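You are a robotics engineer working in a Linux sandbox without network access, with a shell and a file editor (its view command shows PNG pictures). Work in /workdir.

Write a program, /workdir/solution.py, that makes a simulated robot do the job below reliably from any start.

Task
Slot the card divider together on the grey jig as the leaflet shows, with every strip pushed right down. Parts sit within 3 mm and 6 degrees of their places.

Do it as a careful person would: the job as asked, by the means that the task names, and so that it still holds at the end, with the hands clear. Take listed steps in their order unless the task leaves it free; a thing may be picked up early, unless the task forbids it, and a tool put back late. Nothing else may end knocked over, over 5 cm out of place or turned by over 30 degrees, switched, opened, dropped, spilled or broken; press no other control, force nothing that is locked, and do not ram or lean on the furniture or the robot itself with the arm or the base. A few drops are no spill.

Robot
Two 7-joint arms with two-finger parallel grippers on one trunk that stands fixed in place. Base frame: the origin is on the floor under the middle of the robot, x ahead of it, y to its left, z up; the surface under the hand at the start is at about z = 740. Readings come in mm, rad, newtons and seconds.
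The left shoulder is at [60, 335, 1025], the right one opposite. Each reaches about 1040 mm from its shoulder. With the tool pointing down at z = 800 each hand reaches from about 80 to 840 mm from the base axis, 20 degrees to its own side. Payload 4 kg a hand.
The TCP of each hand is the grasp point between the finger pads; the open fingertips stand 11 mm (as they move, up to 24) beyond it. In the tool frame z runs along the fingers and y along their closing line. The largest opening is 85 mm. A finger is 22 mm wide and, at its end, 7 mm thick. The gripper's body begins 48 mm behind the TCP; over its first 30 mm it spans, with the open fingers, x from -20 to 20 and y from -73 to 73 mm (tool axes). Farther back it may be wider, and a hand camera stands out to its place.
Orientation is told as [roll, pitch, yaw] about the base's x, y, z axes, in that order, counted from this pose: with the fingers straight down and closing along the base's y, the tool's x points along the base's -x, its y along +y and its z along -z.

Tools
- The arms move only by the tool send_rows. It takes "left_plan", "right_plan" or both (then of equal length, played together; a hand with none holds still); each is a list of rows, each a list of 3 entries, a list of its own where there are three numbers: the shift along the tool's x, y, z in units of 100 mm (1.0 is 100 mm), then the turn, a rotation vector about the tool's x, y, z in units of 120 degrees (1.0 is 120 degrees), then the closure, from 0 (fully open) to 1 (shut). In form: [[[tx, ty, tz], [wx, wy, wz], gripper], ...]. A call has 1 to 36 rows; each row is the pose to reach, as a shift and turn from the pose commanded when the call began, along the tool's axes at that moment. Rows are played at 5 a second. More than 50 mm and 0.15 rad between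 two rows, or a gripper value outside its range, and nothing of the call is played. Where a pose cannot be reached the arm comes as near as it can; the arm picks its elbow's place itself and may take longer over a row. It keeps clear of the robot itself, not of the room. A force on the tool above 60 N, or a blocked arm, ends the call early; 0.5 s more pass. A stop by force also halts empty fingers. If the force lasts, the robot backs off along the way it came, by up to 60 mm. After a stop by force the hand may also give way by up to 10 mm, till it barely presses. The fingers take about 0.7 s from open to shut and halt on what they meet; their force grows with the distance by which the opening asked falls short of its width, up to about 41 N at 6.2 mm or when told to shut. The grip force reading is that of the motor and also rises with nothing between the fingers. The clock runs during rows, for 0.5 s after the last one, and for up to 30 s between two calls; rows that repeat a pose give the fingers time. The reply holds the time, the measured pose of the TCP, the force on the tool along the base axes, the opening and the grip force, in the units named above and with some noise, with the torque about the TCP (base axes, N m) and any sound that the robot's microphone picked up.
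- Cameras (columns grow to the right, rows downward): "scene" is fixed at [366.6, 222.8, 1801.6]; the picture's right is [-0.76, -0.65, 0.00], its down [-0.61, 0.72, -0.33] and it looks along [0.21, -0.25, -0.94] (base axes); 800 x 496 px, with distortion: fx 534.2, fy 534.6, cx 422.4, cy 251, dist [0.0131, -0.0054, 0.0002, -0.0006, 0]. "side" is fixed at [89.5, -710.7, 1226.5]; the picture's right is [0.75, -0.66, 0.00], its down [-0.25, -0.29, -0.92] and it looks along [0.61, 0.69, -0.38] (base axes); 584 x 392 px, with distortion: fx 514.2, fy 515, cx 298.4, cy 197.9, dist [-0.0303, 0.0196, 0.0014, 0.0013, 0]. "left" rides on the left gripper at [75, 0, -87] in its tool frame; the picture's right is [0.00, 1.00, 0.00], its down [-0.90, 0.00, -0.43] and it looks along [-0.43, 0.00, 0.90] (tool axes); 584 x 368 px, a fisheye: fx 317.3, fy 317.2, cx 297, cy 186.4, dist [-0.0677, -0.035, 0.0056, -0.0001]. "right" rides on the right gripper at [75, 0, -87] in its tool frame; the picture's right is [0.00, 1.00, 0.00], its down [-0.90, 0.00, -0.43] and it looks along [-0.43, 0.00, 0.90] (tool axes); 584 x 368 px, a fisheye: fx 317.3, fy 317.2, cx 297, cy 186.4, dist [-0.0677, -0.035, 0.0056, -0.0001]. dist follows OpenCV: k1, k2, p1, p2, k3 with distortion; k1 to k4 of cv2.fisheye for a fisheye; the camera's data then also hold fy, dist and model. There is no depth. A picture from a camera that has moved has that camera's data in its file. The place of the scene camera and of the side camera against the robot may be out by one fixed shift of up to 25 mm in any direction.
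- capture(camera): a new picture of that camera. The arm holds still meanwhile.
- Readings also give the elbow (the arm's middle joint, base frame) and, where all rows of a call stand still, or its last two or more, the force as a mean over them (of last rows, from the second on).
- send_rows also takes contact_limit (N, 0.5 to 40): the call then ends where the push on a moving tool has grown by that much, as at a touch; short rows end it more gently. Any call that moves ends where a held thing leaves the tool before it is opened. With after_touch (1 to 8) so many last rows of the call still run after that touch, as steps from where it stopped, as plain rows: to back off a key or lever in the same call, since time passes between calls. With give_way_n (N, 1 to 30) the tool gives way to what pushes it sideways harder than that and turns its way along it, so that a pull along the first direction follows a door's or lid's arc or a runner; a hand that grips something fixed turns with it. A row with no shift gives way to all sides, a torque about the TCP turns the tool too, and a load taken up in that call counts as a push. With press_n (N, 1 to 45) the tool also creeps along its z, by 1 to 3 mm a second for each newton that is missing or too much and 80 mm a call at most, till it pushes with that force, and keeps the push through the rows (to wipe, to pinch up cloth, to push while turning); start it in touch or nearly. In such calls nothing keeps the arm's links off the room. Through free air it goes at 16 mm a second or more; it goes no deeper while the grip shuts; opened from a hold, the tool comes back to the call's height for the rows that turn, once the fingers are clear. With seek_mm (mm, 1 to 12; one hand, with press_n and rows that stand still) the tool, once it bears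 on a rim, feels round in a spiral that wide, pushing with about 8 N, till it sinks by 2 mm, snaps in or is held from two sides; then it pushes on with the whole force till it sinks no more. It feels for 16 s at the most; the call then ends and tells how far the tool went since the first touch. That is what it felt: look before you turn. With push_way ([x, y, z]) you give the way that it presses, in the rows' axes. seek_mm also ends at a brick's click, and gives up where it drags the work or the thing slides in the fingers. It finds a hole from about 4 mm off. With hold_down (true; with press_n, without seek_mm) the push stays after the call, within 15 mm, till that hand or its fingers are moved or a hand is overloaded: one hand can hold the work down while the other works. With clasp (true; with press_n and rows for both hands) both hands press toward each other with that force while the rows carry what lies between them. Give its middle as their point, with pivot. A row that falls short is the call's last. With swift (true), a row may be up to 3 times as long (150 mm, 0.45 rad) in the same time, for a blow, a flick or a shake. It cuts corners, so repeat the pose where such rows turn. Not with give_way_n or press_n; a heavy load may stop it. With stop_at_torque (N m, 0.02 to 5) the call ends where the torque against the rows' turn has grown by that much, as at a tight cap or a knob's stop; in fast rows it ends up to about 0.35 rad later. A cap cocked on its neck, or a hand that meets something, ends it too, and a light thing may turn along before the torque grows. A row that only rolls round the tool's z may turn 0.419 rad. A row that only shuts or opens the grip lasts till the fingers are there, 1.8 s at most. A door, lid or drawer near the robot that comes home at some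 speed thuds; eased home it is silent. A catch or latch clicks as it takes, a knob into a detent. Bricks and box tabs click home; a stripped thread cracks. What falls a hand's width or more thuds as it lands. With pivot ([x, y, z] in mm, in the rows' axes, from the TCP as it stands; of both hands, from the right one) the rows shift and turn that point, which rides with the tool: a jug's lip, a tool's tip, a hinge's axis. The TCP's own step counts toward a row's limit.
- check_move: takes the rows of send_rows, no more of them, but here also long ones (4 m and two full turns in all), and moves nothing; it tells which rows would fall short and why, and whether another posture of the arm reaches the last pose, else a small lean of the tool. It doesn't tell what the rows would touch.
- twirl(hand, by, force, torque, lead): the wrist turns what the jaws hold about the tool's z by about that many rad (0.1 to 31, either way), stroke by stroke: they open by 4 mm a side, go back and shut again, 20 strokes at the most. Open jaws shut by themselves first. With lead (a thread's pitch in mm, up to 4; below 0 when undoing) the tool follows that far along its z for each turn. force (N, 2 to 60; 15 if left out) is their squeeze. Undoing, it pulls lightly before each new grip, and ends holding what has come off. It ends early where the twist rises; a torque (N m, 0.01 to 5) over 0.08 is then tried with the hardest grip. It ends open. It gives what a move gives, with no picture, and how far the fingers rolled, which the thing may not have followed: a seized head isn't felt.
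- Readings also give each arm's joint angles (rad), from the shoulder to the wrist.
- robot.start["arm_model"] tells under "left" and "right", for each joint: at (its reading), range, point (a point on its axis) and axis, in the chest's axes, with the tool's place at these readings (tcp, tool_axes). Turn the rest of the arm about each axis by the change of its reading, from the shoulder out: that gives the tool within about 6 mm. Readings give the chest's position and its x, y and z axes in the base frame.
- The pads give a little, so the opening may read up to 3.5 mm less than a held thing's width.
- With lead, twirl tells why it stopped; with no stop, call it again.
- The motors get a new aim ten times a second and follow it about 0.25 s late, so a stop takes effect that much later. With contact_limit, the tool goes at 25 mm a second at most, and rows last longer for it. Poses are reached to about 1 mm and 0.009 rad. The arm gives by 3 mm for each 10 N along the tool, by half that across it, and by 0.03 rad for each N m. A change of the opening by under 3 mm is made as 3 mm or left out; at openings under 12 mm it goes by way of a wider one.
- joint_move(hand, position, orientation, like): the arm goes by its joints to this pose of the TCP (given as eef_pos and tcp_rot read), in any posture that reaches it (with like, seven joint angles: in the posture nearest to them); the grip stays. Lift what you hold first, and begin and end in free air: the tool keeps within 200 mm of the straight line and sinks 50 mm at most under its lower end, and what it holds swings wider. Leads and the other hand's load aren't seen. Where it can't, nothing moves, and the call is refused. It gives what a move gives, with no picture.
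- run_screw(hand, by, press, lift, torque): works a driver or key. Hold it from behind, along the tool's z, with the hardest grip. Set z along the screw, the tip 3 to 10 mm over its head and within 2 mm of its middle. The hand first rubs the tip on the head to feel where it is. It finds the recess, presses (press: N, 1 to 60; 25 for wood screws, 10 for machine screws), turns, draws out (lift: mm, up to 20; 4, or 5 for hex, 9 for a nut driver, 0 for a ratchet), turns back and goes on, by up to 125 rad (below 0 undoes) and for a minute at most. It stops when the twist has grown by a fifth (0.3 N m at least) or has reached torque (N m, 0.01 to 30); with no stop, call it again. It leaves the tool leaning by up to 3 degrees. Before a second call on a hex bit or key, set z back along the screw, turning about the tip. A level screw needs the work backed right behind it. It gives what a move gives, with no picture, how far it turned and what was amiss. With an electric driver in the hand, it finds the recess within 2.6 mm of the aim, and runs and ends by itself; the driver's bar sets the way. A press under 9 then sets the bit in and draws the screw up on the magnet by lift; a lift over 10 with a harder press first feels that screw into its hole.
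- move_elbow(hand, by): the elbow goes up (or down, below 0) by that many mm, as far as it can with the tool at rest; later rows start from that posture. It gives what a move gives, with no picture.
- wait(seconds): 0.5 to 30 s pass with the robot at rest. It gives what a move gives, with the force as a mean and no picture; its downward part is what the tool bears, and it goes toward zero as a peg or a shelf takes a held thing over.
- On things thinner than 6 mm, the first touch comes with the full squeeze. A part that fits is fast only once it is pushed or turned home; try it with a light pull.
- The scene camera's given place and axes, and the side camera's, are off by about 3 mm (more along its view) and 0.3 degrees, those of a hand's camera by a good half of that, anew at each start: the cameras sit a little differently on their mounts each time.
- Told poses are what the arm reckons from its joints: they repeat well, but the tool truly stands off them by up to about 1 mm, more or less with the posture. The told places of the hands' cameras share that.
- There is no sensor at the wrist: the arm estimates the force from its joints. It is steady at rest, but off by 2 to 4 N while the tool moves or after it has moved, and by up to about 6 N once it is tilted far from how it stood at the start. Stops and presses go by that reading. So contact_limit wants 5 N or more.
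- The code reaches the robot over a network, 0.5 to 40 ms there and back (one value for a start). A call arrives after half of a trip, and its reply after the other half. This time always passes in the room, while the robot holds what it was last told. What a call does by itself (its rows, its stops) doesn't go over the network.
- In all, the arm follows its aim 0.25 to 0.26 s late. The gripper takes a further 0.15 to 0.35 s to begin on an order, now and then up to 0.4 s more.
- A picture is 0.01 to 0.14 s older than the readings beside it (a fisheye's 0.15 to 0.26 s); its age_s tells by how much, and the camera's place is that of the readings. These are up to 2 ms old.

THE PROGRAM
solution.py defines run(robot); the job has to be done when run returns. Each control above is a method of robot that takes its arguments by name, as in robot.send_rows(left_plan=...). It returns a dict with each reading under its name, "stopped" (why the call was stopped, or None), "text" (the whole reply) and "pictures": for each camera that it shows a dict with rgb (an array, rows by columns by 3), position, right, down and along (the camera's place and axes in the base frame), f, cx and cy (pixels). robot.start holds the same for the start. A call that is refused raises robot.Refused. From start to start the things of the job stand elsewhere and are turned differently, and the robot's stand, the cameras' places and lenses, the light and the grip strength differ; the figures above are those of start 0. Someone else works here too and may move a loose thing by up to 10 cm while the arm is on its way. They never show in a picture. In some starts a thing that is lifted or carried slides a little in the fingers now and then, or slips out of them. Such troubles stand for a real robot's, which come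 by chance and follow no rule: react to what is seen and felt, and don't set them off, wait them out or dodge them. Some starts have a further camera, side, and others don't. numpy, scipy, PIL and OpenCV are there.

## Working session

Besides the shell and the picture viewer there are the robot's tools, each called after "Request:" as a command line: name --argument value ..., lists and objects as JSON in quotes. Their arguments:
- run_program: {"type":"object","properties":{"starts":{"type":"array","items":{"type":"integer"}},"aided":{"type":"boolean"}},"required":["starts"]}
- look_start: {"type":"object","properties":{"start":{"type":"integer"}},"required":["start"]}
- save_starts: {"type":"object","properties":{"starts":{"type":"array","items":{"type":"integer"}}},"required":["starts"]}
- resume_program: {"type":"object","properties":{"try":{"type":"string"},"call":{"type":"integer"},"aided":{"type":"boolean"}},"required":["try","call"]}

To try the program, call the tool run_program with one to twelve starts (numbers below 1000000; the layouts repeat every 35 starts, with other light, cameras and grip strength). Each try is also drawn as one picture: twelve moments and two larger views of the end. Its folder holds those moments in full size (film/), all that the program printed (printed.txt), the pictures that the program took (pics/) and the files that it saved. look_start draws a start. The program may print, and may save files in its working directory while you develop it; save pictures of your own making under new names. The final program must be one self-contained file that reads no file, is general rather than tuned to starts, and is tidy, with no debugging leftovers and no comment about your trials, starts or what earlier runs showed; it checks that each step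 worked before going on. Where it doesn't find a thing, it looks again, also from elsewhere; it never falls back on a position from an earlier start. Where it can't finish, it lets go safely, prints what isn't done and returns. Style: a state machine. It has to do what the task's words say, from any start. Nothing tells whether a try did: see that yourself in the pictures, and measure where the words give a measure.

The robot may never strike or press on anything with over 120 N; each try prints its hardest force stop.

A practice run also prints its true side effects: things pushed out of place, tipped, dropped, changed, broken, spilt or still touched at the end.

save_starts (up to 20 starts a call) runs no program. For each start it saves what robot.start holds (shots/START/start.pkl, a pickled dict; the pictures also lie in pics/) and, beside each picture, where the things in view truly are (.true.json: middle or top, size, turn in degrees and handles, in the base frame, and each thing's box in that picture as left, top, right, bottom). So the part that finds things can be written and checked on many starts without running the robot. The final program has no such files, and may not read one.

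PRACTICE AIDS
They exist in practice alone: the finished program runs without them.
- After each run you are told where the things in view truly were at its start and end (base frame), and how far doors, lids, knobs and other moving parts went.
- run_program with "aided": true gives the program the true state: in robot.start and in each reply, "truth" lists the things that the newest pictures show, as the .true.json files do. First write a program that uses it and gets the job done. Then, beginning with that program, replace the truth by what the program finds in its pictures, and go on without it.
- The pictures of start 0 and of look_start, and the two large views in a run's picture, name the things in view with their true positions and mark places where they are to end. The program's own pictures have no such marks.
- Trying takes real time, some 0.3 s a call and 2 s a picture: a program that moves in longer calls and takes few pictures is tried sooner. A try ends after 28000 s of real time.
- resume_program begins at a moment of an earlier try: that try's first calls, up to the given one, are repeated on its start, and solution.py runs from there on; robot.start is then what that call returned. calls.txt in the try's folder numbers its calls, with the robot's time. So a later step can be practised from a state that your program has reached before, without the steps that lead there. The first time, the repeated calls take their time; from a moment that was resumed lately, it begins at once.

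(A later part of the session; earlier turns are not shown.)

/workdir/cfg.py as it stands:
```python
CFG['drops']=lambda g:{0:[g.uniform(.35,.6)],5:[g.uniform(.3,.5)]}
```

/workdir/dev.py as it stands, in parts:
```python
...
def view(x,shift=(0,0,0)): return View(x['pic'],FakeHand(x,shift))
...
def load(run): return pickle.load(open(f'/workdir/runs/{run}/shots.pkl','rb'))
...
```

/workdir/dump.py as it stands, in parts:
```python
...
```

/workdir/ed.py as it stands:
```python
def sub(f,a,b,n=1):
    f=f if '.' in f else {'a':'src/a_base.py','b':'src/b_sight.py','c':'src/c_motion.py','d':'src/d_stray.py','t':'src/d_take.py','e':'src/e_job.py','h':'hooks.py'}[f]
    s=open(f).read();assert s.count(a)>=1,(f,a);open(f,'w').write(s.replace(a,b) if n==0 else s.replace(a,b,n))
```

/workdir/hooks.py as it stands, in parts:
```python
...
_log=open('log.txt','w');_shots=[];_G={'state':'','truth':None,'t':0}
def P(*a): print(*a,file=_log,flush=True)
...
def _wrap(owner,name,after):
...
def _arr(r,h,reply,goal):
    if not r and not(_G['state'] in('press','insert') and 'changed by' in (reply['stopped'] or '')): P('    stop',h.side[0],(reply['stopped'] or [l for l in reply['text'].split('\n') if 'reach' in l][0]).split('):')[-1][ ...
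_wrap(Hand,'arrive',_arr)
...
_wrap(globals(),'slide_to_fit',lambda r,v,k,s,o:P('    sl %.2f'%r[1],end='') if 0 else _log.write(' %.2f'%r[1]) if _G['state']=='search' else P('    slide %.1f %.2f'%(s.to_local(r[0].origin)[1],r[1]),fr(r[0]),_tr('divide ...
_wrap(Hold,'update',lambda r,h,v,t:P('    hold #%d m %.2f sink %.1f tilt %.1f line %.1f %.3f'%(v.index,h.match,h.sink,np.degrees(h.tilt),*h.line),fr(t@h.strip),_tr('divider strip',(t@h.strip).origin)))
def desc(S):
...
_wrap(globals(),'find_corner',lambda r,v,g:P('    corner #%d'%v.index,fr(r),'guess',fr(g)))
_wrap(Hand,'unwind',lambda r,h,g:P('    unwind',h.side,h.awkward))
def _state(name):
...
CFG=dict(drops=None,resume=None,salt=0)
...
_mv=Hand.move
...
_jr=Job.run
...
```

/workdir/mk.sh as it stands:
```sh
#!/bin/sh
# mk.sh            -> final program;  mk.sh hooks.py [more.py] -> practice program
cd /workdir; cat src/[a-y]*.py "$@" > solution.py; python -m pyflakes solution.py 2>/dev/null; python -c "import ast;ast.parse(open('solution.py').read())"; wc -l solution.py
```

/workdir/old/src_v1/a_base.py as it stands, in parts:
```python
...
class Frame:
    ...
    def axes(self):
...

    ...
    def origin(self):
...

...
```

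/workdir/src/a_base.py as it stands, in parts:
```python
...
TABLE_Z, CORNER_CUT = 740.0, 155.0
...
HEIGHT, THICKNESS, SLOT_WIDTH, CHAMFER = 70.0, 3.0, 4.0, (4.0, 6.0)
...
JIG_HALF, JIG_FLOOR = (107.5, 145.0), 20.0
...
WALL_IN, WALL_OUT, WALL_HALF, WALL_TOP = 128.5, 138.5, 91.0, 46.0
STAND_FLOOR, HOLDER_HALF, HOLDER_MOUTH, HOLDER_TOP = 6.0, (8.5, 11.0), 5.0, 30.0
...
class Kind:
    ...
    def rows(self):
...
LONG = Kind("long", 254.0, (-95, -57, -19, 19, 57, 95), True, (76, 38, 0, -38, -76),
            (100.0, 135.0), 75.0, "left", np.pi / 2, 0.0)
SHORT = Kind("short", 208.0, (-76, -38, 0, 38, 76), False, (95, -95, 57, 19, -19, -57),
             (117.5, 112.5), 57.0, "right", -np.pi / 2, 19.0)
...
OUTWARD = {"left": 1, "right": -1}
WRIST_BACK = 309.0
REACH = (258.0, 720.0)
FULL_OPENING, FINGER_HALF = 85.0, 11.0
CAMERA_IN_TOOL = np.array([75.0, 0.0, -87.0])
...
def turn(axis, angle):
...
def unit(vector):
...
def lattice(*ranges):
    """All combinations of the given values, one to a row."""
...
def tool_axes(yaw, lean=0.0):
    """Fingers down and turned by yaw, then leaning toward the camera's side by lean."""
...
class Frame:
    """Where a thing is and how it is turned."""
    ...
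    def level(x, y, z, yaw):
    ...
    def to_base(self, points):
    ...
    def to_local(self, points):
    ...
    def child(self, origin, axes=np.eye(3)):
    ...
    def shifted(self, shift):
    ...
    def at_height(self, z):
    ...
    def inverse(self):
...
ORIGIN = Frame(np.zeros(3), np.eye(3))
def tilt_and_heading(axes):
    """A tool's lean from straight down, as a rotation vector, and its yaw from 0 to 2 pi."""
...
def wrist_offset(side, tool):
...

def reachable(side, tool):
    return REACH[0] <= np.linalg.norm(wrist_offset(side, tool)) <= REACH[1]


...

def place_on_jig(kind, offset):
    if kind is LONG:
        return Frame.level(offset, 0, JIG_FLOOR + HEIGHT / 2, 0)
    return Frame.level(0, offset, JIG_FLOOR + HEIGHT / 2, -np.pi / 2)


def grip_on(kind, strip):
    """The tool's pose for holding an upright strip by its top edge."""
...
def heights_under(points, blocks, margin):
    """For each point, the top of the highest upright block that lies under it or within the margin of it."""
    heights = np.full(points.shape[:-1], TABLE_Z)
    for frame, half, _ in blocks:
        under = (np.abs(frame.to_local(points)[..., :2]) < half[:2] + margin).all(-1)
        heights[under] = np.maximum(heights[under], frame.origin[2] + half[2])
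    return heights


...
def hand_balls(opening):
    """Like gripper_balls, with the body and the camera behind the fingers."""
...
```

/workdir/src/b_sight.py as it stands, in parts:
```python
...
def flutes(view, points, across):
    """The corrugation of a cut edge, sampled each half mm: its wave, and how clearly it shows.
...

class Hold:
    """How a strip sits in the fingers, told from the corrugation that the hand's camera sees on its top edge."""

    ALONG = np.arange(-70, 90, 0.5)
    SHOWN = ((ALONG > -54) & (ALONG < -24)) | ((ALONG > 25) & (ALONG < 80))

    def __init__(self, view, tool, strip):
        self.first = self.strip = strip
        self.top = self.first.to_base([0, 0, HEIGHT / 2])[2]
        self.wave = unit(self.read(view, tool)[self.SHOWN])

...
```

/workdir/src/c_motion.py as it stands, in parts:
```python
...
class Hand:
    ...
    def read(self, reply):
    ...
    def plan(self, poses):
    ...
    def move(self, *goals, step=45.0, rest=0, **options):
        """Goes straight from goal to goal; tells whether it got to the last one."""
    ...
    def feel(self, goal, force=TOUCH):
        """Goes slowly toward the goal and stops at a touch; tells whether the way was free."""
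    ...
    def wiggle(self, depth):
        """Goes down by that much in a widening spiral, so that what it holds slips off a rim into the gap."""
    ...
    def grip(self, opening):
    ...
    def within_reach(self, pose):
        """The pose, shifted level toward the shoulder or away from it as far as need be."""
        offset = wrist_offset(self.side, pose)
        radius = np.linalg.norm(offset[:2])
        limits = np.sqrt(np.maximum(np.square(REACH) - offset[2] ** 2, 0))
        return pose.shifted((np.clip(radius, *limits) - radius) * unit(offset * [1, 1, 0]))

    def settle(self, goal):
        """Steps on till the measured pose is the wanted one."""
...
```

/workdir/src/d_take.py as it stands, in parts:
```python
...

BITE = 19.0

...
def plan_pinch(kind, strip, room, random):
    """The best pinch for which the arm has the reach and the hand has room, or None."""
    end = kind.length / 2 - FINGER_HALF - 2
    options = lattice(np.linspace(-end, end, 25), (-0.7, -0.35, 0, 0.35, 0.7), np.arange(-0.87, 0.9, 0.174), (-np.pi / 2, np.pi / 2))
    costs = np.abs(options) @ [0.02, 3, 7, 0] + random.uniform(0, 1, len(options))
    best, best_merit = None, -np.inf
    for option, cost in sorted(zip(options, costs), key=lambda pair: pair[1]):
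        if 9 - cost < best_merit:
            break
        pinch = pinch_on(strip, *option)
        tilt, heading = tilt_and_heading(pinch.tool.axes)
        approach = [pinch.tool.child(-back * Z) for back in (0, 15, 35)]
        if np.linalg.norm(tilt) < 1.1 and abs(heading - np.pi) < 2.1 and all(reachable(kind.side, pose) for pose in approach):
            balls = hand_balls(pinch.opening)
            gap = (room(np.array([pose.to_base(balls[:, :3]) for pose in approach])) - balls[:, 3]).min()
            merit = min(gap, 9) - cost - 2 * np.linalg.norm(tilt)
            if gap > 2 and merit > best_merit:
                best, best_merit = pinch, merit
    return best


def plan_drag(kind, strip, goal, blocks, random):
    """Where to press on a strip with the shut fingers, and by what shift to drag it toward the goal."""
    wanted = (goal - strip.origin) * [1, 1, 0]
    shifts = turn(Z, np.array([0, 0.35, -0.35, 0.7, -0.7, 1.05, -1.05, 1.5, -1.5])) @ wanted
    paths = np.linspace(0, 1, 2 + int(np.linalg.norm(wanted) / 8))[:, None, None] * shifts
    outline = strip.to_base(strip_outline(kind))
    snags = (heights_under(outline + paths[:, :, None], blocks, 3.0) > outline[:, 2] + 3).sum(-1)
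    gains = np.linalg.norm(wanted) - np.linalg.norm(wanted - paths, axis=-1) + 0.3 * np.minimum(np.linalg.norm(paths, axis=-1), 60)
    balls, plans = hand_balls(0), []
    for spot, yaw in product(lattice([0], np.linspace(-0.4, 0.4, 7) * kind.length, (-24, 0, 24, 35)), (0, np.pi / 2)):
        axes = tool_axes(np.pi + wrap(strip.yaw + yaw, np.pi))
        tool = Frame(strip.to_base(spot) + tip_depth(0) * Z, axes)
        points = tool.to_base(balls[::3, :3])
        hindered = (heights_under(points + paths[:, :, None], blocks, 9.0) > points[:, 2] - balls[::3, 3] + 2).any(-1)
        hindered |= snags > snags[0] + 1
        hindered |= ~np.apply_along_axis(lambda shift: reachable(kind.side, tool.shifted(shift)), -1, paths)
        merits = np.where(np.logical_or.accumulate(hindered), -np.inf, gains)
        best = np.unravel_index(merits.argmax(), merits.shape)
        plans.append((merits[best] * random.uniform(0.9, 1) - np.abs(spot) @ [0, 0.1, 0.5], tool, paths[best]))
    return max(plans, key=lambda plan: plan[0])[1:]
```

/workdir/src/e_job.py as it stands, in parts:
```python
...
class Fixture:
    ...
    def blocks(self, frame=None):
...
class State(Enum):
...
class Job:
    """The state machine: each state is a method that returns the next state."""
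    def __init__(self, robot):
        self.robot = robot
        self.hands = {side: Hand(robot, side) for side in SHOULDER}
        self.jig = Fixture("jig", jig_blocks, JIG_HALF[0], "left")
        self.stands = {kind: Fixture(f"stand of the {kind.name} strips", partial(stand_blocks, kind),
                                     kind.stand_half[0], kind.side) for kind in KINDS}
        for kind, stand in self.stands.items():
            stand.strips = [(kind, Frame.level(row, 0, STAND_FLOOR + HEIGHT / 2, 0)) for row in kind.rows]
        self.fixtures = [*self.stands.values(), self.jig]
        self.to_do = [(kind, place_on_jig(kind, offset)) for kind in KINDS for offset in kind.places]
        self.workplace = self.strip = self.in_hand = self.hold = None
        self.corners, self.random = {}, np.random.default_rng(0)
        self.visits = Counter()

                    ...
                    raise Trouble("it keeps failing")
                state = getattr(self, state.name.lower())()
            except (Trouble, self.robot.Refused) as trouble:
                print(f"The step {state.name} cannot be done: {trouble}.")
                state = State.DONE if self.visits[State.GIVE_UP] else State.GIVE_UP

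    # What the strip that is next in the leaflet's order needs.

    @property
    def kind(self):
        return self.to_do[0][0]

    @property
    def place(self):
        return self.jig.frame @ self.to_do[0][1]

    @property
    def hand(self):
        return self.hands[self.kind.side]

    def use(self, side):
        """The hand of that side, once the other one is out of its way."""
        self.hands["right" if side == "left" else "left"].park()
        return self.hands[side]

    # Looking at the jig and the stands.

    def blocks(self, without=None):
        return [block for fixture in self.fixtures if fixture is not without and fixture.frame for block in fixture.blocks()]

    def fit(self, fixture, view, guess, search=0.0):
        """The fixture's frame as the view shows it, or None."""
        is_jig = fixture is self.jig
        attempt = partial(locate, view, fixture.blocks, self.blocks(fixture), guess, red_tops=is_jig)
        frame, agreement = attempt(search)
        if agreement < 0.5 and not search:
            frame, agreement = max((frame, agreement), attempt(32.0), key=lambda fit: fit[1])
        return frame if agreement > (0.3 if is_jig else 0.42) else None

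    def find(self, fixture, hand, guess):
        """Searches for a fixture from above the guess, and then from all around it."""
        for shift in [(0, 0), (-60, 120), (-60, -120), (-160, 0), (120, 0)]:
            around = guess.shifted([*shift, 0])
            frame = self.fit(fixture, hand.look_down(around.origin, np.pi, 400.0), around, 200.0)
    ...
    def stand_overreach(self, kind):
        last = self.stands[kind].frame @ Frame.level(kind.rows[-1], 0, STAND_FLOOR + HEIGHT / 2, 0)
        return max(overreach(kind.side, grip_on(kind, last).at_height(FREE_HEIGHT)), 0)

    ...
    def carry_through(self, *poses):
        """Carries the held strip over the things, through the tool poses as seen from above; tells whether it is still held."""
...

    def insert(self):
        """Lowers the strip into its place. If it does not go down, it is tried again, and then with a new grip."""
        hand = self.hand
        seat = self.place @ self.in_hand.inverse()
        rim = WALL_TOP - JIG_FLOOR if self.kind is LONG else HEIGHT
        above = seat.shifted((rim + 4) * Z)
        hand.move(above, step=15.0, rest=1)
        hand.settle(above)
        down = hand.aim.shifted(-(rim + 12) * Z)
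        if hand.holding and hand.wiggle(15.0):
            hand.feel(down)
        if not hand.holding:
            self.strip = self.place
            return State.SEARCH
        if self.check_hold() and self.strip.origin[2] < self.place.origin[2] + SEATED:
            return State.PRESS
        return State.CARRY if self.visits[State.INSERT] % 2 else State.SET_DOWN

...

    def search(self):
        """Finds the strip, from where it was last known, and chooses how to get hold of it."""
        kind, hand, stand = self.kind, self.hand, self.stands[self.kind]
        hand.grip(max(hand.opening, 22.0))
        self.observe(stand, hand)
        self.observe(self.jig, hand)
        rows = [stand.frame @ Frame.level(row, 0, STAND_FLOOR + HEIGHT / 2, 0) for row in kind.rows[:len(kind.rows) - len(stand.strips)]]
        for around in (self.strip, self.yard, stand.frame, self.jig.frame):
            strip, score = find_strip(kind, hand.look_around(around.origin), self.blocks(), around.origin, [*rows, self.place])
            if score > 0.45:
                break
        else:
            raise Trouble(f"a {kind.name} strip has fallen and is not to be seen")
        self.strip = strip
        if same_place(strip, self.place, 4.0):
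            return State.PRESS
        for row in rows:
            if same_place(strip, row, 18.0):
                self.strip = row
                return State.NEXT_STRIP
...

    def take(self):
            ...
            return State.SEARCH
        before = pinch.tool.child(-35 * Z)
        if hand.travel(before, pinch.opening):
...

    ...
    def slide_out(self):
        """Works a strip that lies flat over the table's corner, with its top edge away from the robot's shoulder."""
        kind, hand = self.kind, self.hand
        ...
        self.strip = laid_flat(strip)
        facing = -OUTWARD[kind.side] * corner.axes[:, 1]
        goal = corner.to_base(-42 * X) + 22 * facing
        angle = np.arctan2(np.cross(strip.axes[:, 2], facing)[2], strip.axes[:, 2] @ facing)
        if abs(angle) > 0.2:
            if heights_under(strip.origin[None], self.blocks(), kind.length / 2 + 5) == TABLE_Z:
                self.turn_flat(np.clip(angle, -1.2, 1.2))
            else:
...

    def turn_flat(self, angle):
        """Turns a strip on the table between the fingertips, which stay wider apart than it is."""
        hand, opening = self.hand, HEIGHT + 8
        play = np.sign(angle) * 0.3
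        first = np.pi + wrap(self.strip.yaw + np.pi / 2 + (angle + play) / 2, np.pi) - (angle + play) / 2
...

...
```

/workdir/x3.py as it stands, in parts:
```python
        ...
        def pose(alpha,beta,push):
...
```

View /workdir/v/m.png

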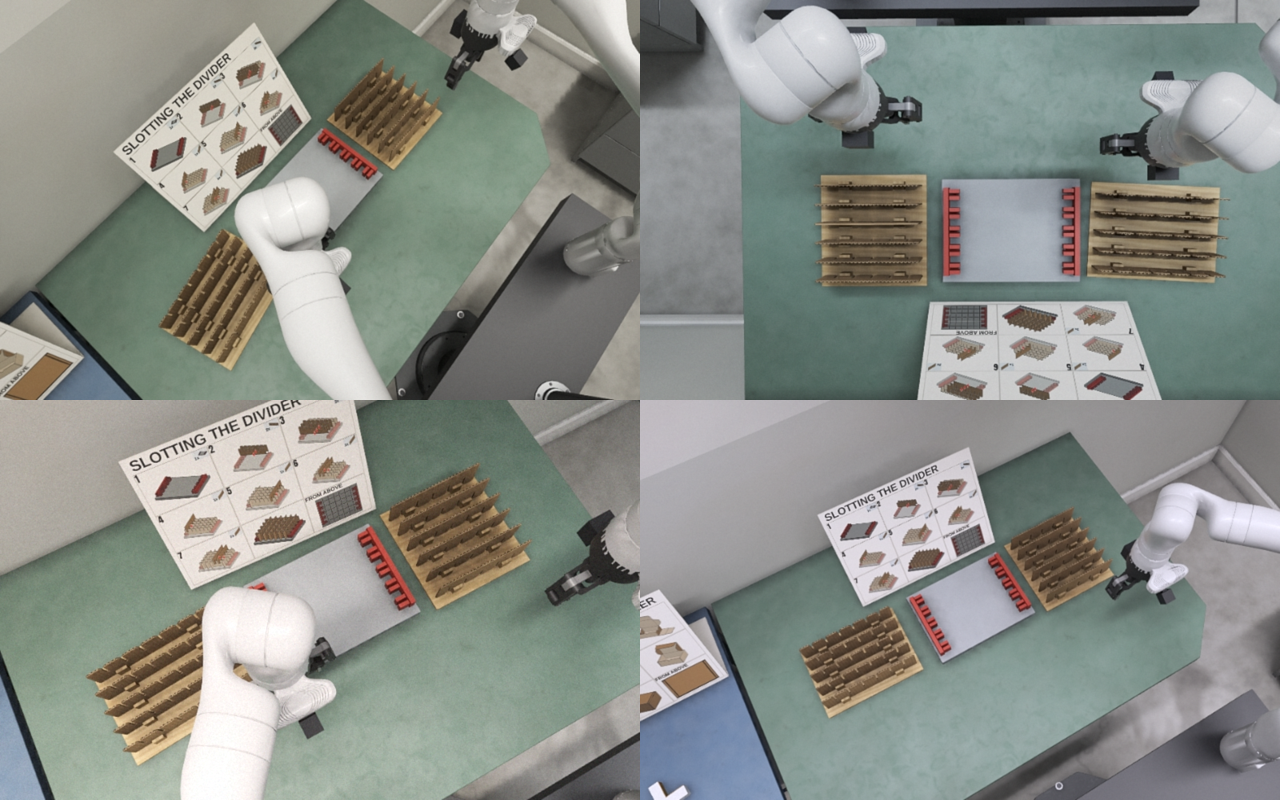

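```bash
cd /workdir && python - <<'E'
from ed import sub
sub('a','''WRIST_BACK = 309.0
REACH = (258.0, 720.0)
''','''UPPER_ARM, FOREARM, WRIST_BACK = 421.0, 314.0, 309.0
REACH, WRIST_BEND = (258.0, 720.0), 1.88
''')
sub('a','''def reachable(side, tool):
    return REACH[0] <= np.linalg.norm(wrist_offset(side, tool)) <= REACH[1]
''','''def wrist_bend(side, tool):
    """The angle between the forearm and the tool, with the elbow at its highest."""
    offset = wrist_offset(side, tool)
    span, along = np.linalg.norm(offset), unit(offset)
    angle = np.arccos(np.clip((span ** 2 + FOREARM ** 2 - UPPER_ARM ** 2) / (2 * span * FOREARM), -1, 1))
    return np.arccos((np.cos(angle) * along + np.sin(angle) * unit(along[2] * along - Z)) @ tool.axes[:, 2])


def reachable(side, tool):
    return REACH[0] <= np.linalg.norm(wrist_offset(side, tool)) <= REACH[1] and wrist_bend(side, tool) < WRIST_BEND
''')
sub('c','''        """The pose, shifted level toward the shoulder or away from it as far as need be."""
        offset = wrist_offset(self.side, pose)
        radius = np.linalg.norm(offset[:2])
        limits = np.sqrt(np.maximum(np.square(REACH) - offset[2] ** 2, 0))
        return pose.shifted((np.clip(radius, *limits) - radius) * unit(offset * [1, 1, 0]))
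''','''        """The pose, set more upright and shifted level toward the shoulder or away from it, as far as need be."""
        tilt = tilt_and_heading(pose.axes)[0]
        for share in np.linspace(0, 1, 11):
            eased = Frame(pose.origin, turn(tilt, -share) @ pose.axes)
            offset = wrist_offset(self.side, eased)
            radius = np.linalg.norm(offset[:2])
            limits = np.sqrt(np.maximum(np.square(REACH) - offset[2] ** 2, 0))
            eased = eased.shifted((np.clip(radius, *limits) - radius) * unit(offset * [1, 1, 0]))
            if wrist_bend(self.side, eased) < WRIST_BEND:
                break
        return eased
''')
sub('t','''(-0.7, -0.35, 0, 0.35, 0.7), np.arange(-0.87''','''np.linspace(-0.78, 0.78, 7), np.arange(-0.87''')
sub('t','''        approach = [pinch.tool.child(-back * Z) for back in (0, 15, 35)]
        if np.linalg.norm(tilt) < 1.1 and abs(heading - np.pi) < 2.1 and all(reachable(kind.side, pose) for pose in approach):
            balls = hand_balls(pinch.opening)
''','''        approach = [pinch.tool.child(-back * Z) for back in (0, 15, APPROACH)]
        camera_above = pinch.strip.to_local(CAMERA_IN_TOOL)[2] > HEIGHT
        if (camera_above and np.linalg.norm(tilt) < 1.25 and abs(heading - np.pi) < 2.1
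                and all(reachable(kind.side, pose) for pose in approach)):
            balls = hand_balls(pinch.opening)
            approach += [approach[-1].shifted(rise * Z) for rise in (20, 40, 70)]
''')
sub('t','BITE = 19.0','BITE, APPROACH = 19.0, 35.0')
sub('e','before = pinch.tool.child(-35 * Z)','before = pinch.tool.child(-APPROACH * Z)')
sub('t','''        hindered |= ~np.apply_along_axis(lambda shift: reachable(kind.side, tool.shifted(shift)), -1, paths)
''','''        spans = np.linalg.norm(wrist_offset(kind.side, tool) + paths, axis=-1)
        hindered |= (spans < REACH[0]) | (spans > REACH[1])
''')
sub('e','''        """Works a strip that lies flat over the table's corner, with its top edge away from the robot's shoulder."""''',
'''        """Works a strip that lies flat along the table's side, top edge outward, till its end stands out over the corner."""''')
sub('e','''        facing = -OUTWARD[kind.side] * corner.axes[:, 1]
        goal = corner.to_base(-42 * X) + 22 * facing
''','''        facing = corner.axes @ unit(np.array([1, -OUTWARD[kind.side], 0]))
        goal = corner.to_base([-36, -30 * OUTWARD[kind.side], 0])
''')
sub('e','''        hand = self.hand
        seat = self.place @ self.in_hand.inverse()
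        rim = WALL_TOP - JIG_FLOOR if self.kind is LONG else HEIGHT
        above = seat.shifted((rim + 4) * Z)
        hand.move(above, step=15.0, rest=1)
        hand.settle(above)
        down = hand.aim.shifted(-(rim + 12) * Z)
        if hand.holding and hand.wiggle(15.0):
            hand.feel(down)
        if not hand.holding:
''','''        self.lower(self.place @ self.in_hand.inverse(), WALL_TOP - JIG_FLOOR if self.kind is LONG else HEIGHT)
        if not self.hand.holding:
''')
sub('e','''    def insert(self):
''','''    def lower(self, seat, rim):
        """Lowers the held strip through slots whose rim is that high, till it bears; seat is the tool's pose then."""
        hand, above = self.hand, seat.shifted((rim + 4) * Z)
        hand.move(above, step=15.0, rest=1)
        hand.settle(above)
        down = hand.aim.shifted(-(rim + 12) * Z)
        if hand.holding and hand.wiggle(15.0):
            hand.feel(down)

    def insert(self):
''')
s=open('src/e_job.py').read()
a=s.index('    @property\n    def yard');b=s.index('    def search(self)')
s=s[:a]+'''    @property
    def yard(self):
        """The free part of the table in front of the stand."""
        stand = self.stands[self.kind]
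        ahead, aside, _ = stand.frame.origin
        return Frame.level(ahead - stand.front - 150, aside + 30 * OUTWARD[stand.side], TABLE_Z, 0)

    @property
    def free_rows(self):
        stand = self.stands[self.kind]
        return [stand.frame @ place_in_stand(row) for row in self.kind.rows[:len(self.kind.rows) - len(stand.strips)]]

    def set_down(self):
        """Stands the held strip in the front row of its stand, to take it anew."""
        hand, row = self.hand, self.free_rows[0]
        seat = min((row.child(np.zeros(3), turn(Z, yaw)) @ self.in_hand.inverse() for yaw in (0, np.pi)),
                   key=lambda pose: abs(tilt_and_heading(pose.axes)[1] - tilt_and_heading(hand.aim.axes)[1]))
        if not self.carry_through(seat):
            return State.SEARCH
        self.lower(seat, HOLDER_TOP - STAND_FLOOR + 3)
        if hand.holding and hand.tool.origin[2] > seat.origin[2] + 15 and self.visits[State.SET_DOWN] % 3:
            return State.SET_DOWN
        hand.grip(14.0)
        hand.move(hand.aim.shifted(45 * Z), step=10.0)
        self.strip = row
        return State.NEXT_STRIP

'''+s[b:]
open('src/e_job.py','w').write(s)
sub('e','''        rows = [stand.frame @ Frame.level(row, 0, STAND_FLOOR + HEIGHT / 2, 0) for row in kind.rows[:len(kind.rows) - len(stand.strips)]]
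''','''        rows = self.free_rows
''')
sub('e','Frame.level(row, 0, STAND_FLOOR + HEIGHT / 2, 0)','place_in_stand(row)')
sub('e','Frame.level(kind.rows[-1], 0, STAND_FLOOR + HEIGHT / 2, 0)','place_in_stand(kind.rows[-1])')
sub('a','def place_on_jig(','''def place_in_stand(row):
    return Frame.level(row, 0, STAND_FLOOR + HEIGHT / 2, 0)


def place_on_jig(''')
sub('h',"_wrap(Hand,'unwind',lambda r,h,g:P('    unwind',h.side,h.awkward))","_wrap(Hand,'unwind',lambda r,h,g:_log.write(' [unw %s%s]'%(h.side[0],'!'*int(h.awkward))))\n_wrap(Job,'lower',lambda r,j,s,rim:P('    lowered dz %.1f'%(j.hand.tool.origin[2]-s.origin[2])))")
sub('h',"_G['state'] in('press','insert')","_G['state'] in('press','insert','set_down','slide_out')")
E
grep -n "NEXT_STRIP\|SET_DOWN\|SLIDE_OUT\|TAKE\|FORCED\|stop\|strip #\|PUT" runs/025_start211/log.txt | cut -c1-170 | head -60; grep -n "^[0-9]* 268\.\|^[0-9]* 208\.\|^[0-9]* 209\." runs/025_start208/calls.txt
```

```text
15:NEXT_STRIP n=0 t=93 cpu=11
20:NEXT_STRIP n=0 t=132 cpu=13
27:  FORCED DROP 0 0.43 [557.8 111.9 882.5]
31: 0.32 0.09 -0.06 0.00 0.05    strip #14-18 0.87 [557.1 177.  816.2] yaw -0.4 pitch 10.3 up 10.3 | true [557.0, 175.0, 817.0] yaw -1 tilt 11 z [760.0, 875.0]
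32:TAKE n=0 t=192 cpu=24
34:SET_DOWN n=0 t=209 cpu=24
35:    stop l  the force on the tool changed by as much as  at [383.8 398.7 813.5] goal [383.21 399.27 785.  ] F [1.9 0.8 5. ] w 2.9
36:NEXT_STRIP n=0 t=223 cpu=24
46:NEXT_STRIP n=1 t=267 cpu=28
56:NEXT_STRIP n=2 t=304 cpu=33
66:NEXT_STRIP n=3 t=344 cpu=38
76:NEXT_STRIP n=4 t=383 cpu=43
86:NEXT_STRIP n=5 t=424 cpu=48
93:  FORCED DROP 5 0.39 [502.3 -52.1 927.8]
97:    strip #49-53 0.92 [ 487.9 -121.7  796. ] yaw -34.0 pitch 16.9 up 36.2 | true [488.0, -121.0, 798.0] yaw -34 tilt 33 z [739.0, 857.0]
98:TAKE n=5 t=481 cpu=59
100:SET_DOWN n=5 t=498 cpu=59
101:    stop r  the force on the tool changed by as much as  at [ 360.9 -261.3  812.6] goal [ 360.75 -261.21  785.  ] F [-0.4 -1.6  2.3] w 2.9
102:NEXT_STRIP n=5 t=514 cpu=59
110:    strip #58-62 1.75 [ 321.6 -251.   742.5] yaw -179.7 pitch 0.3 up 88.9 | true [321.0, -252.0, 741.0] yaw 0 tilt 90 z [740.0, 743.0]
111:SLIDE_OUT n=5 t=563 cpu=70
116:    stop r  the force on the tool changed by as much as  at [ 322.9 -250.5  756. ] goal [ 322.36 -251.17  745.73] F [-1.6  1.4  3.3] w 78.9
117:SLIDE_OUT n=5 t=597 cpu=73
120:    stop r  the force on the tool changed by as much as  at [ 291.5 -220.1  753.3] goal [ 292.07 -219.09  745.73] F [0.5 0.  5.6] w 78.9
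121:SLIDE_OUT n=5 t=614 cpu=75
125:    stop r  the force on the tool changed by as much as  at [ 294.6 -217.8  753.5] goal [ 294.75 -217.94  745.73] F [ 0.  -0.7  1.4] w 78.3
126:SLIDE_OUT n=5 t=638 cpu=77
130:    stop r  the force on the tool changed by as much as  at [ 316.2 -198.2  766.7] goal [ 315.67 -197.87  755.74] F [-0.5 -2.7  1.6] w 0.0
131:SLIDE_OUT n=5 t=667 cpu=87
136:    stop r  the force on the tool changed by as much as  at [ 298.5 -419.5  767. ] goal [ 298.77 -419.94  755.74] F [ 0.1 -1.3  1.6] w 0.0
137:SLIDE_OUT n=5 t=693 cpu=91
140:TAKE n=5 t=697 cpu=93
142:SET_DOWN n=5 t=716 cpu=98
143:    stop r  the force on the tool changed by as much as  at [ 361.2 -338.5  815.6] goal [ 361.13 -338.16  785.  ] F [ 0.  -2.9  0.3] w 2.9
144:NEXT_STRIP n=5 t=728 cpu=98
152:SET_DOWN n=5 t=761 cpu=101
153:    stop r  the force on the tool changed by as much as  at [ 360.9 -235.1  808.7] goal [ 361.13 -235.35  785.  ] F [-0.3 -2.1  4.3] w 2.9
154:NEXT_STRIP n=5 t=775 cpu=101
162:SET_DOWN n=5 t=807 cpu=105
163:    stop r  the force on the tool changed by as much as  at [ 361.1 -235.5  808.5] goal [ 361.13 -235.4   785.  ] F [-1.1 -3.1  0.1] w 2.9
164:NEXT_STRIP n=5 t=824 cpu=105
175:NEXT_STRIP n=6 t=882 cpu=110
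185:NEXT_STRIP n=7 t=926 cpu=115
195:NEXT_STRIP n=8 t=970 cpu=120
205:NEXT_STRIP n=9 t=1014 cpu=126
215:NEXT_STRIP n=10 t=1059 cpu=131
226:NEXT_STRIP n=11 t=1105 cpu=138
227:PUT_BACK n=11 t=1105 cpu=138
232:PUT_BACK n=11 t=1150 cpu=142
84:84 208.8 s send_rows
```

```bash
cd /workdir && sed -n '111,174p' runs/025_start211/log.txt | cut -c1-150 | grep -v "locate #.*\] yaw .* z \[740.0, 786"
```

```text
SLIDE_OUT n=5 t=563 cpu=70
    corner #63 (252.0 -453.1 740.0 | -135.00) guess (238.3 -464.7 740.0 | -135.00)
    unwind right False
    locate #64 (322.4 -251.2 741.5 | -179.44) 0.69 true [321.0, -252.0, 741.0] yaw 0.0 tilt 90 z [740.0, 743.0]
    locate #64 (322.2 -251.4 743.5 | -179.63) 0.40 true [321.0, -252.0, 741.0] yaw 0.0 tilt 90 z [740.0, 743.0]
    stop r  the force on the tool changed by as much as  at [ 322.9 -250.5  756. ] goal [ 322.36 -251.17  745.73] F [-1.6  1.4  3.3] w 78.9
SLIDE_OUT n=5 t=597 cpu=73
    locate #65 (292.1 -219.1 742.0 | -160.99) 0.67 true [290.0, -219.0, 741.0] yaw 18.0 tilt 90 z [740.0, 743.0]
    locate #65 (292.5 -219.7 743.8 | -161.48) 0.37 true [290.0, -219.0, 741.0] yaw 18.0 tilt 90 z [740.0, 743.0]
    stop r  the force on the tool changed by as much as  at [ 291.5 -220.1  753.3] goal [ 292.07 -219.09  745.73] F [0.5 0.  5.6] w 78.9
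SLIDE_OUT n=5 t=614 cpu=75
    locate #66 (294.7 -217.9 741.5 | -92.88) 0.51 true [293.0, -219.0, 741.0] yaw 87.0 tilt 90 z [740.0, 743.0]
    locate #66 (295.1 -218.1 741.5 | -92.53) 0.29 true [293.0, -219.0, 741.0] yaw 87.0 tilt 90 z [740.0, 743.0]
    unwind right False
    stop r  the force on the tool changed by as much as  at [ 294.6 -217.8  753.5] goal [ 294.75 -217.94  745.73] F [ 0.  -0.7  1.4] w 78.3
SLIDE_OUT n=5 t=638 cpu=77
    locate #67 (295.9 -217.3 741.5 | -45.43) 0.67 true [294.0, -218.0, 741.0] yaw 134.0 tilt 90 z [740.0, 743.0]
    locate #67 (296.2 -217.3 741.5 | -45.36) 0.37 true [294.0, -218.0, 741.0] yaw 134.0 tilt 90 z [740.0, 743.0]
    drag [-0. 28. -0.] [   1. -222.    0.]
    stop r  the force on the tool changed by as much as  at [ 316.2 -198.2  766.7] goal [ 315.67 -197.87  755.74] F [-0.5 -2.7  1.6] w 0.0
SLIDE_OUT n=5 t=667 cpu=87
    locate #68 (298.8 -419.9 741.5 | -46.07) 0.65 true [298.0, -420.0, 741.0] yaw 134.0 tilt 90 z [740.0, 743.0]
    locate #68 (299.4 -420.0 741.5 | -45.79) 0.36 true [298.0, -420.0, 741.0] yaw 134.0 tilt 90 z [740.0, 743.0]
    drag [-0.  0.  0.] [ -1. -19.   0.]
    unwind right False
    stop r  the force on the tool changed by as much as  at [ 298.5 -419.5  767. ] goal [ 298.77 -419.94  755.74] F [ 0.1 -1.3  1.6] w 0.0
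SLIDE_OUT n=5 t=693 cpu=91
    locate #69 (298.4 -437.0 741.5 | -45.93) 0.58 true [297.0, -437.0, 741.0] yaw 134.0 tilt 90 z [740.0, 743.0]
    locate #69 (297.8 -439.2 748.2 | -46.02) 0.33 true [297.0, -437.0, 741.0] yaw 134.0 tilt 90 z [740.0, 743.0]
TAKE n=5 t=697 cpu=93
    pinch (array([ -7., -83.,  36.]), 'op 28', 'tilt', array([43., 42.,  0.]), 'head 224')
SET_DOWN n=5 t=716 cpu=98
    stop r  the force on the tool changed by as much as  at [ 361.2 -338.5  815.6] goal [ 361.13 -338.16  785.  ] F [ 0.  -2.9  0.3] w 2.9
NEXT_STRIP n=5 t=728 cpu=98
    slide 0.0 0.44 (361.1 -254.7 775.0 | -0.00) true [361.0, -255.0, 775.0] yaw 180.0 tilt 1 z [740.0, 810.0]
    slide -0.8 0.55 (361.1 -255.5 775.0 | -0.00) true [361.0, -255.0, 775.0] yaw 180.0 tilt 1 z [740.0, 810.0]
PICK n=5 t=739 cpu=100
    unwind right False
CARRY n=5 t=756 cpu=100
    hold #73 m 0.72 sink 1.1 tilt -1.6 line -2.1 0.000 (477.1 161.0 891.9 | -88.59) true [483.0, 161.0, 892.0] yaw 91.0 tilt 0 z [857.0, 927.0]
SET_DOWN n=5 t=761 cpu=101
    stop r  the force on the tool changed by as much as  at [ 360.9 -235.1  808.7] goal [ 361.13 -235.35  785.  ] F [-0.3 -2.1  4.3] w 2.9
NEXT_STRIP n=5 t=775 cpu=101
    slide 0.8 0.60 (361.1 -253.9 775.0 | -0.00) true [360.0, -254.0, 775.0] yaw 180.0 tilt 0 z [740.0, 810.0]
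    slide 1.0 0.69 (361.1 -253.7 775.0 | -0.00) true [360.0, -254.0, 775.0] yaw 180.0 tilt 0 z [740.0, 810.0]
PICK n=5 t=786 cpu=103
    unwind right False
CARRY n=5 t=802 cpu=103
    hold #77 m 0.70 sink 1.5 tilt -2.0 line -2.0 0.000 (477.4 161.0 892.3 | -88.53) true [482.0, 161.0, 893.0] yaw 91.0 tilt 0 z [857.0, 928.0]
SET_DOWN n=5 t=807 cpu=105
    stop r  the force on the tool changed by as much as  at [ 361.1 -235.5  808.5] goal [ 361.13 -235.4   785.  ] F [-1.1 -3.1  0.1] w 2.9
NEXT_STRIP n=5 t=824 cpu=105
    slide 0.0 0.54 (361.1 -254.7 775.0 | -0.00) true [361.0, -255.0, 775.0] yaw 180.0 tilt 0 z [740.0, 810.0]
    slide 0.0 0.65 (361.1 -254.7 775.0 | -0.00) true [361.0, -255.0, 775.0] yaw 180.0 tilt 0 z [740.0, 810.0]
PICK n=5 t=835 cpu=107
    unwind right False
CARRY n=5 t=852 cpu=107
    hold #81 m 1.00 sink 0.2 tilt -0.1 line -0.2 -0.004 (481.9 161.5 892.8 | -88.30) true [482.0, 162.0, 893.0] yaw 92.0 tilt 0 z [857.0, 928.0]
INSERT n=5 t=857 cpu=108
    hold #82 m 1.00 sink 0.4 tilt -0.2 line -0.6 -0.004 (482.8 161.4 795.2 | -88.42) true [482.0, 162.0, 795.0] yaw 92.0 tilt 0 z [760.0, 830.0]
PRESS n=5 t=873 cpu=110
```

```bash
cd /workdir && cat > t18.py <<'E'
from dev import *
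S=load(sys.argv[1])
for i in map(int,sys.argv[2:]):
    x=S[i];v=view(x);tool=Frame(x['at'],x['axes']);H=Hold
    offset, slope = lattice(np.arange(-3, 3.1, 0.3), np.arange(-0.012, 0.013, 0.002)).T[..., None]
    lines = np.stack(np.broadcast_arrays(H.ALONG, offset + slope * H.ALONG, -1.0), -1)
    waves, st = flutes(v, tool.to_base(lines), tool.axes[:, 1])
    print(i,x['tag'],(st[:,H.SHOWN].mean(-1).reshape(-1,13).max(1)*1000).round().astype(int))
M=np.concatenate([np.concatenate([cv2.resize(S[i]['pic']['rgb'][20:368,237:357],None,fx=2,fy=2,interpolation=cv2.INTER_CUBIC) for i in map(int,sys.argv[2:])],1)])
cv2.imwrite('v/m.png',M[...,::-1])
E
python t18.py 025_start211 72 73 76 77 80 81
```

```text
72 pick [-10  -9 -10  -9  -3  -4  -2   2  -4  -5  38  37  74 100  78  57  32  11  12   8   1]
73 carry [ 50  69  93 118  94  59  62  34  89  98  78  48  17  -5 -26 -33 -42 -52 -64 -75 -78]
76 pick [ -7  -6  -9 -11 -13 -14 -21 -36   3  37  37  96  94  71  51  23   6   3   2  -1  -4]
77 carry [ 36  45  69 100  98  31  80  50  79  99  85  56  21   7  -2 -21 -38 -51 -63 -75 -79]
80 pick [-10  -9  -9 -11 -10 -10  -8 -13 -14  31  35  67  98  83  62  34  11   7   4  -1  -6]
81 carry [-10  37  59  71  85  62  53  43  41  98  93  69  47  15   4  -8 -26 -40 -49 -61 -75]
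```

View /workdir/v/m.png

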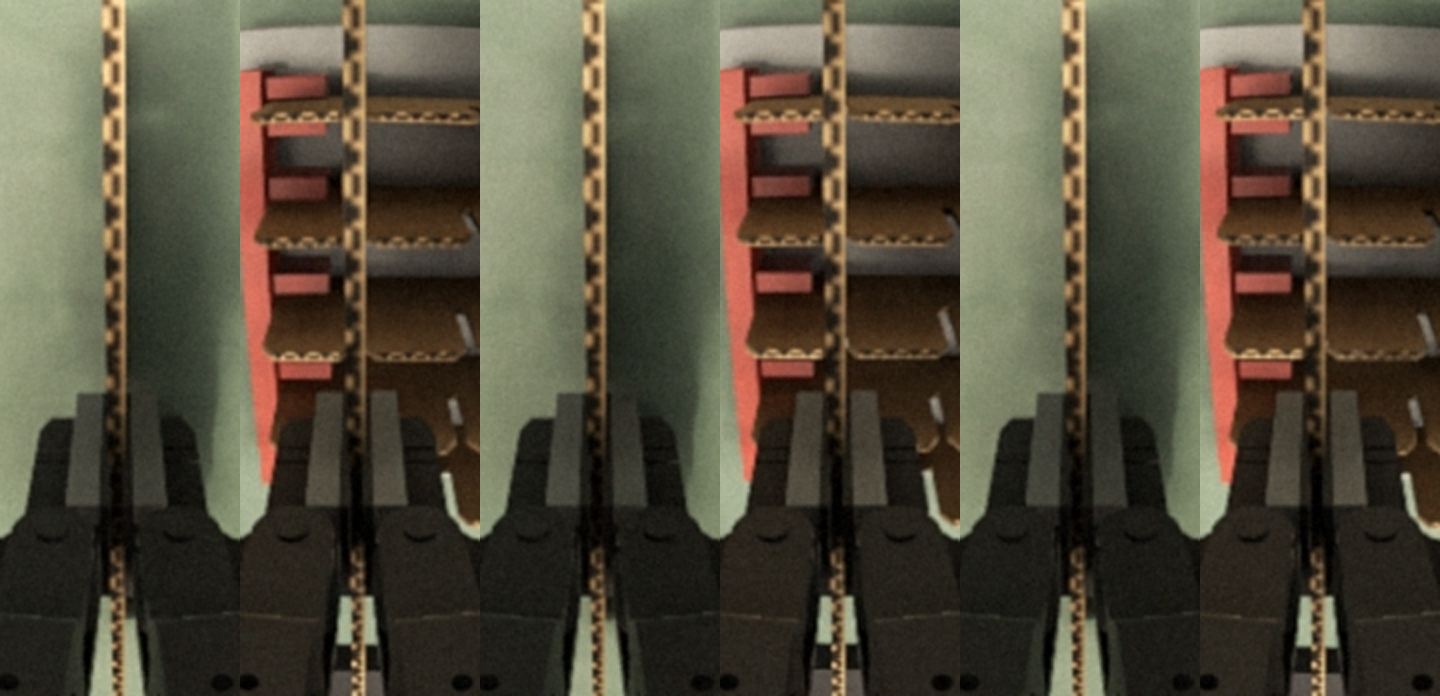

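```bash
cd /workdir && python - <<'E'
from ed import sub
s=open('src/b_sight.py').read()
a=s.index('        self.wave = unit(self.read')
s=s[:a]+'''        self.wave = unit(self.waves(view, tool)[0, self.SHOWN])

    def waves(self, view, tool):
        """The waves along the three lines that look most like the edge, the likeliest first."""
        offset, slope = np.meshgrid(np.arange(-3, 3.1, 0.1), np.arange(-0.012, 0.013, 0.002), indexing="ij")
        lines = np.stack(np.broadcast_arrays(self.ALONG, offset[..., None] + slope[..., None] * self.ALONG, self.top), -1)
        waves, strengths = flutes(view, tool.to_base(lines), tool.axes[:, 1])
        return waves.reshape(-1, len(self.ALONG))[peaks(strengths[..., self.SHOWN].sum(-1), 13)[:3]]

    def update(self, view, tool):
        """Finds out how the strip has slid, sunk and tilted; tells whether the view bears that out."""
        camera, along = tool.to_local(view.position), self.ALONG[self.SHOWN]

        def match(wave, motions):
            slide, sink, tilt = motions.T[..., None]
            x, z = slide + along * np.cos(tilt / 100), self.top + sink - along * np.sin(tilt / 100)
            seen = camera[0] + (x - camera[0]) * (self.top - camera[2]) / (z - camera[2])
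            return unit(np.interp(seen, self.ALONG, wave) + 1e-9) @ self.wave - 0.01 * np.abs(slide[:, 0])

        ranges = np.arange(-4.5, 4.6, 0.9), np.arange(-16, 23, 0.8), np.arange(-30, 31, 1.2)
        motions = lattice(*ranges)
        wave, matches = max(((wave, match(wave, motions)) for wave in self.waves(view, tool)), key=lambda pair: pair[1].max())
        fits = [optimize.minimize(lambda motion: -match(wave, motion[None])[0], start, method="Powell")
                for start in motions[peaks(matches.reshape([len(values) for values in ranges]), 3)[:12]]]
        best = min(fits, key=lambda fit: fit.fun)
        slide, self.sink, self.tilt = best.x / [1, 1, 100]
        pivot, tilted = self.top * Z, turn(Y, self.tilt)
        self.strip = Frame(pivot + [slide, 0, self.sink] + tilted @ (self.first.origin - pivot), tilted @ self.first.axes)
        self.match = -best.fun
        return self.match > 0.8
'''
s=s.replace('''class Hold:''','''def peaks(values, width):
    """The flat indices of the values, with those first that are the highest within the width, from the highest down."""
    return np.argsort(-np.where(values == ndimage.maximum_filter(values, width), values, -np.inf).ravel())


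class Hold:''')
open('src/b_sight.py','w').write(s)
sub('h'," line %.1f %.3f'%(v.index,h.match,h.sink,np.degrees(h.tilt),*h.line)","'%(v.index,h.match,h.sink,np.degrees(h.tilt))")
sub('e',"hand, opening = self.hand, HEIGHT + 8\n        play = np.sign(angle) * 0.3","hand, opening = self.hand, HEIGHT + 12\n        play = np.sign(angle) * 0.38")
sub('e','''            if heights_under(strip.origin[None], self.blocks(), kind.length / 2 + 5) == TABLE_Z:
''','''            if heights_under(strip.origin, self.blocks(), kind.length / 2 + 5) == TABLE_Z and corner.to_local(strip.origin)[0] < -80:
''')
sub('a','''        heights[under] = np.maximum(heights[under], frame.origin[2] + half[2])
''','''        heights = np.where(under, np.maximum(heights, frame.origin[2] + half[2]), heights)
''')
E
cat > t19.py <<'E'
from dev import *
S=load(sys.argv[1])
for i in map(int,sys.argv[2:]):
    x=S[i];tool=Frame(x['at'],x['axes']);st=grip_on(SHORT,ORIGIN).inverse()
    H=Hold(view(x),tool,st);y=S[i+1];print(H.update(view(y),Frame(y['at'],y['axes'])),H.match,H.sink,H.tilt)
E
time python t19.py 025_start211 72 76 80; ./mk.sh hooks.py cfg.py
```

```text
True 0.9954893074877269 -0.2161540835193366 -0.0012539898857658477
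True 0.9928589331130304 -0.09804969722795043 -0.0018692888172004856
True 0.9954658922214144 0.16102094921744334 -0.001170864110618651
1425 solution.py
real	0m4.732s
user	0m3.799s
sys	0m2.063s
```

```bash
cd /workdir && python - <<'E'
import glob,json
for k in range(35):
    f=[f for f in glob.glob(f'shots/{k}/pics/*scene.true.json')][0]
    t=json.load(open(f));t=t if isinstance(t,list) else t.get('things',t)
    d={x['name']:x for x in t}
    g=lambda n:(d[n]['centre'][:2],round(d[n]['yaw']+90)) if n in d else None
    print(k,g('divider jig'),g('long strip stand'),g('short strip stand'))
E
python - <<'E'
from ed import sub
sub('h',"def _move(h,*goals,**k):\n    j=_G.get('job');n=11-len(j.to_do) if j else -1;plan=_G['plan']\n","""class Stop(Exception): pass
def _move(h,*goals,**k):
    j=_G.get('job');n=11-len(j.to_do) if j else -1;plan=_G['plan']
    if _G['state']=='insert' and CFG.get('skip') and not plan.get(n):
        nx=[m for m in sorted(plan) if m>n and plan[m]]
        if not nx: raise Stop
        h.move=_mv.__get__(h);j.set_down();del h.move;j.stands[j.kind].strips.insert(0,(j.kind,place_in_stand(j.kind.rows[0])));j.strip=None;del j.to_do[:nx[0]-n];raise Skip
    if _G['state']=='carry' and h.holding and plan.get(n) and plan[n][0]=='flat':
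        plan[n].pop(0);g=_G['rng'];y=j.yard.origin+[g.uniform(0,50),g.uniform(-150,50)*OUTWARD[h.side],0]
        goal=Frame(y+70*Z,tool_axes(np.pi+g.uniform(-1.5,1.5))@turn(X,g.choice([-.5,.5])));_mv(h,h.aim.at_height(930),goal.at_height(930),goal);h.opening=30;_mv(h,goal,rest=4);h.opening=0;h.width=30;P('  FORCED FLAT');return False
""")
sub('h',"_jr=Job.run\ndef _jrun(j):\n    if not CFG['resume']: return _jr(j)","""_jr=Job.run
class Skip(Exception): pass
def _jrun(j):
    if not CFG['resume']:
        st=State.SURVEY
        while 1:
            try: return _jr(j,st)
            except Skip: st=State.NEXT_STRIP;j.visits.clear()
            except Stop: return""")
sub('h',"_G['plan']=CFG","_G['rng']=rng;_G['plan']=CFG")
E
echo "CFG['drops']=lambda g:{0:['flat'],5:['flat']};CFG['skip']=1" > cfg.py; ./mk.sh hooks.py cfg.py
```

```text
0 ([678.0, -34.0], 0) ([668.0, 307.0], 12) ([678.0, -325.0], 0)
1 ([628.0, 66.0], 0) ([633.0, 368.0], -3) ([628.0, -225.0], 0)
2 ([678.0, -34.0], 0) ([677.0, 305.0], 4) ([678.0, -325.0], 0)
3 ([728.0, 66.0], 0) None ([728.0, -225.0], 0)
4 ([678.0, 16.0], 0) ([683.0, 316.0], -2) ([678.0, -275.0], 0)
5 ([678.0, -84.0], 0) ([690.0, 262.0], -5) ([678.0, -375.0], 0)
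6 ([728.0, 66.0], 0) None ([728.0, -225.0], 0)
7 ([678.0, -34.0], 0) ([687.0, 288.0], -9) ([678.0, -325.0], 0)
8 ([678.0, -134.0], 0) ([676.0, 182.0], -2) ([678.0, -425.0], 0)
9 ([628.0, -84.0], 0) ([624.0, 221.0], -5) ([628.0, -375.0], 0)
10 ([728.0, -134.0], 0) None ([728.0, -425.0], 0)
11 ([728.0, -84.0], 0) None ([728.0, -375.0], 0)
12 ([628.0, -34.0], 0) ([619.0, 279.0], 2) ([628.0, -325.0], 0)
13 ([728.0, -134.0], 0) None ([728.0, -425.0], 0)
14 ([628.0, -134.0], 0) ([617.0, 208.0], 1) ([628.0, -425.0], 0)
15 ([678.0, -134.0], 0) ([666.0, 189.0], 11) ([678.0, -425.0], 0)
16 ([678.0, -84.0], 0) ([673.0, 260.0], 4) ([678.0, -375.0], 0)
17 ([628.0, 16.0], 0) ([623.0, 357.0], -6) ([628.0, -275.0], 0)
18 ([728.0, -84.0], 0) ([725.0, 231.0], -9) ([728.0, -375.0], 0)
19 ([678.0, 66.0], 0) ([673.0, 397.0], -3) ([678.0, -225.0], 0)
20 ([678.0, -84.0], 0) ([681.0, 229.0], 2) ([678.0, -375.0], 0)
21 ([678.0, -34.0], 0) ([670.0, 298.0], -5) ([678.0, -325.0], 0)
22 ([678.0, -34.0], 0) ([667.0, 289.0], -3) ([678.0, -325.0], 0)
23 ([628.0, -84.0], 0) ([620.0, 255.0], -3) ([628.0, -375.0], 0)
24 ([678.0, -134.0], 0) None ([678.0, -425.0], 0)
25 ([728.0, -134.0], 0) None ([728.0, -425.0], 0)
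26 ([678.0, -84.0], 0) ([687.0, 249.0], 1) ([678.0, -375.0], 0)
27 ([678.0, 16.0], 0) ([689.0, 343.0], 8) ([678.0, -275.0], 0)
28 ([628.0, 16.0], 0) ([634.0, 362.0], -2) ([628.0, -275.0], 0)
29 ([678.0, -34.0], 0) None ([678.0, -325.0], 0)
30 ([728.0, 66.0], 0) ([720.0, 375.0], -4) None
31 ([728.0, -84.0], 0) ([718.0, 234.0], 2) ([728.0, -375.0], 0)
32 ([628.0, -84.0], 0) ([636.0, 219.0], 2) ([628.0, -375.0], 0)
33 ([628.0, 16.0], 0) ([633.0, 352.0], -6) ([628.0, -275.0], 0)
34 ([628.0, -84.0], 0) ([640.0, 252.0], 3) ([628.0, -375.0], 0)
1439 solution.py
```

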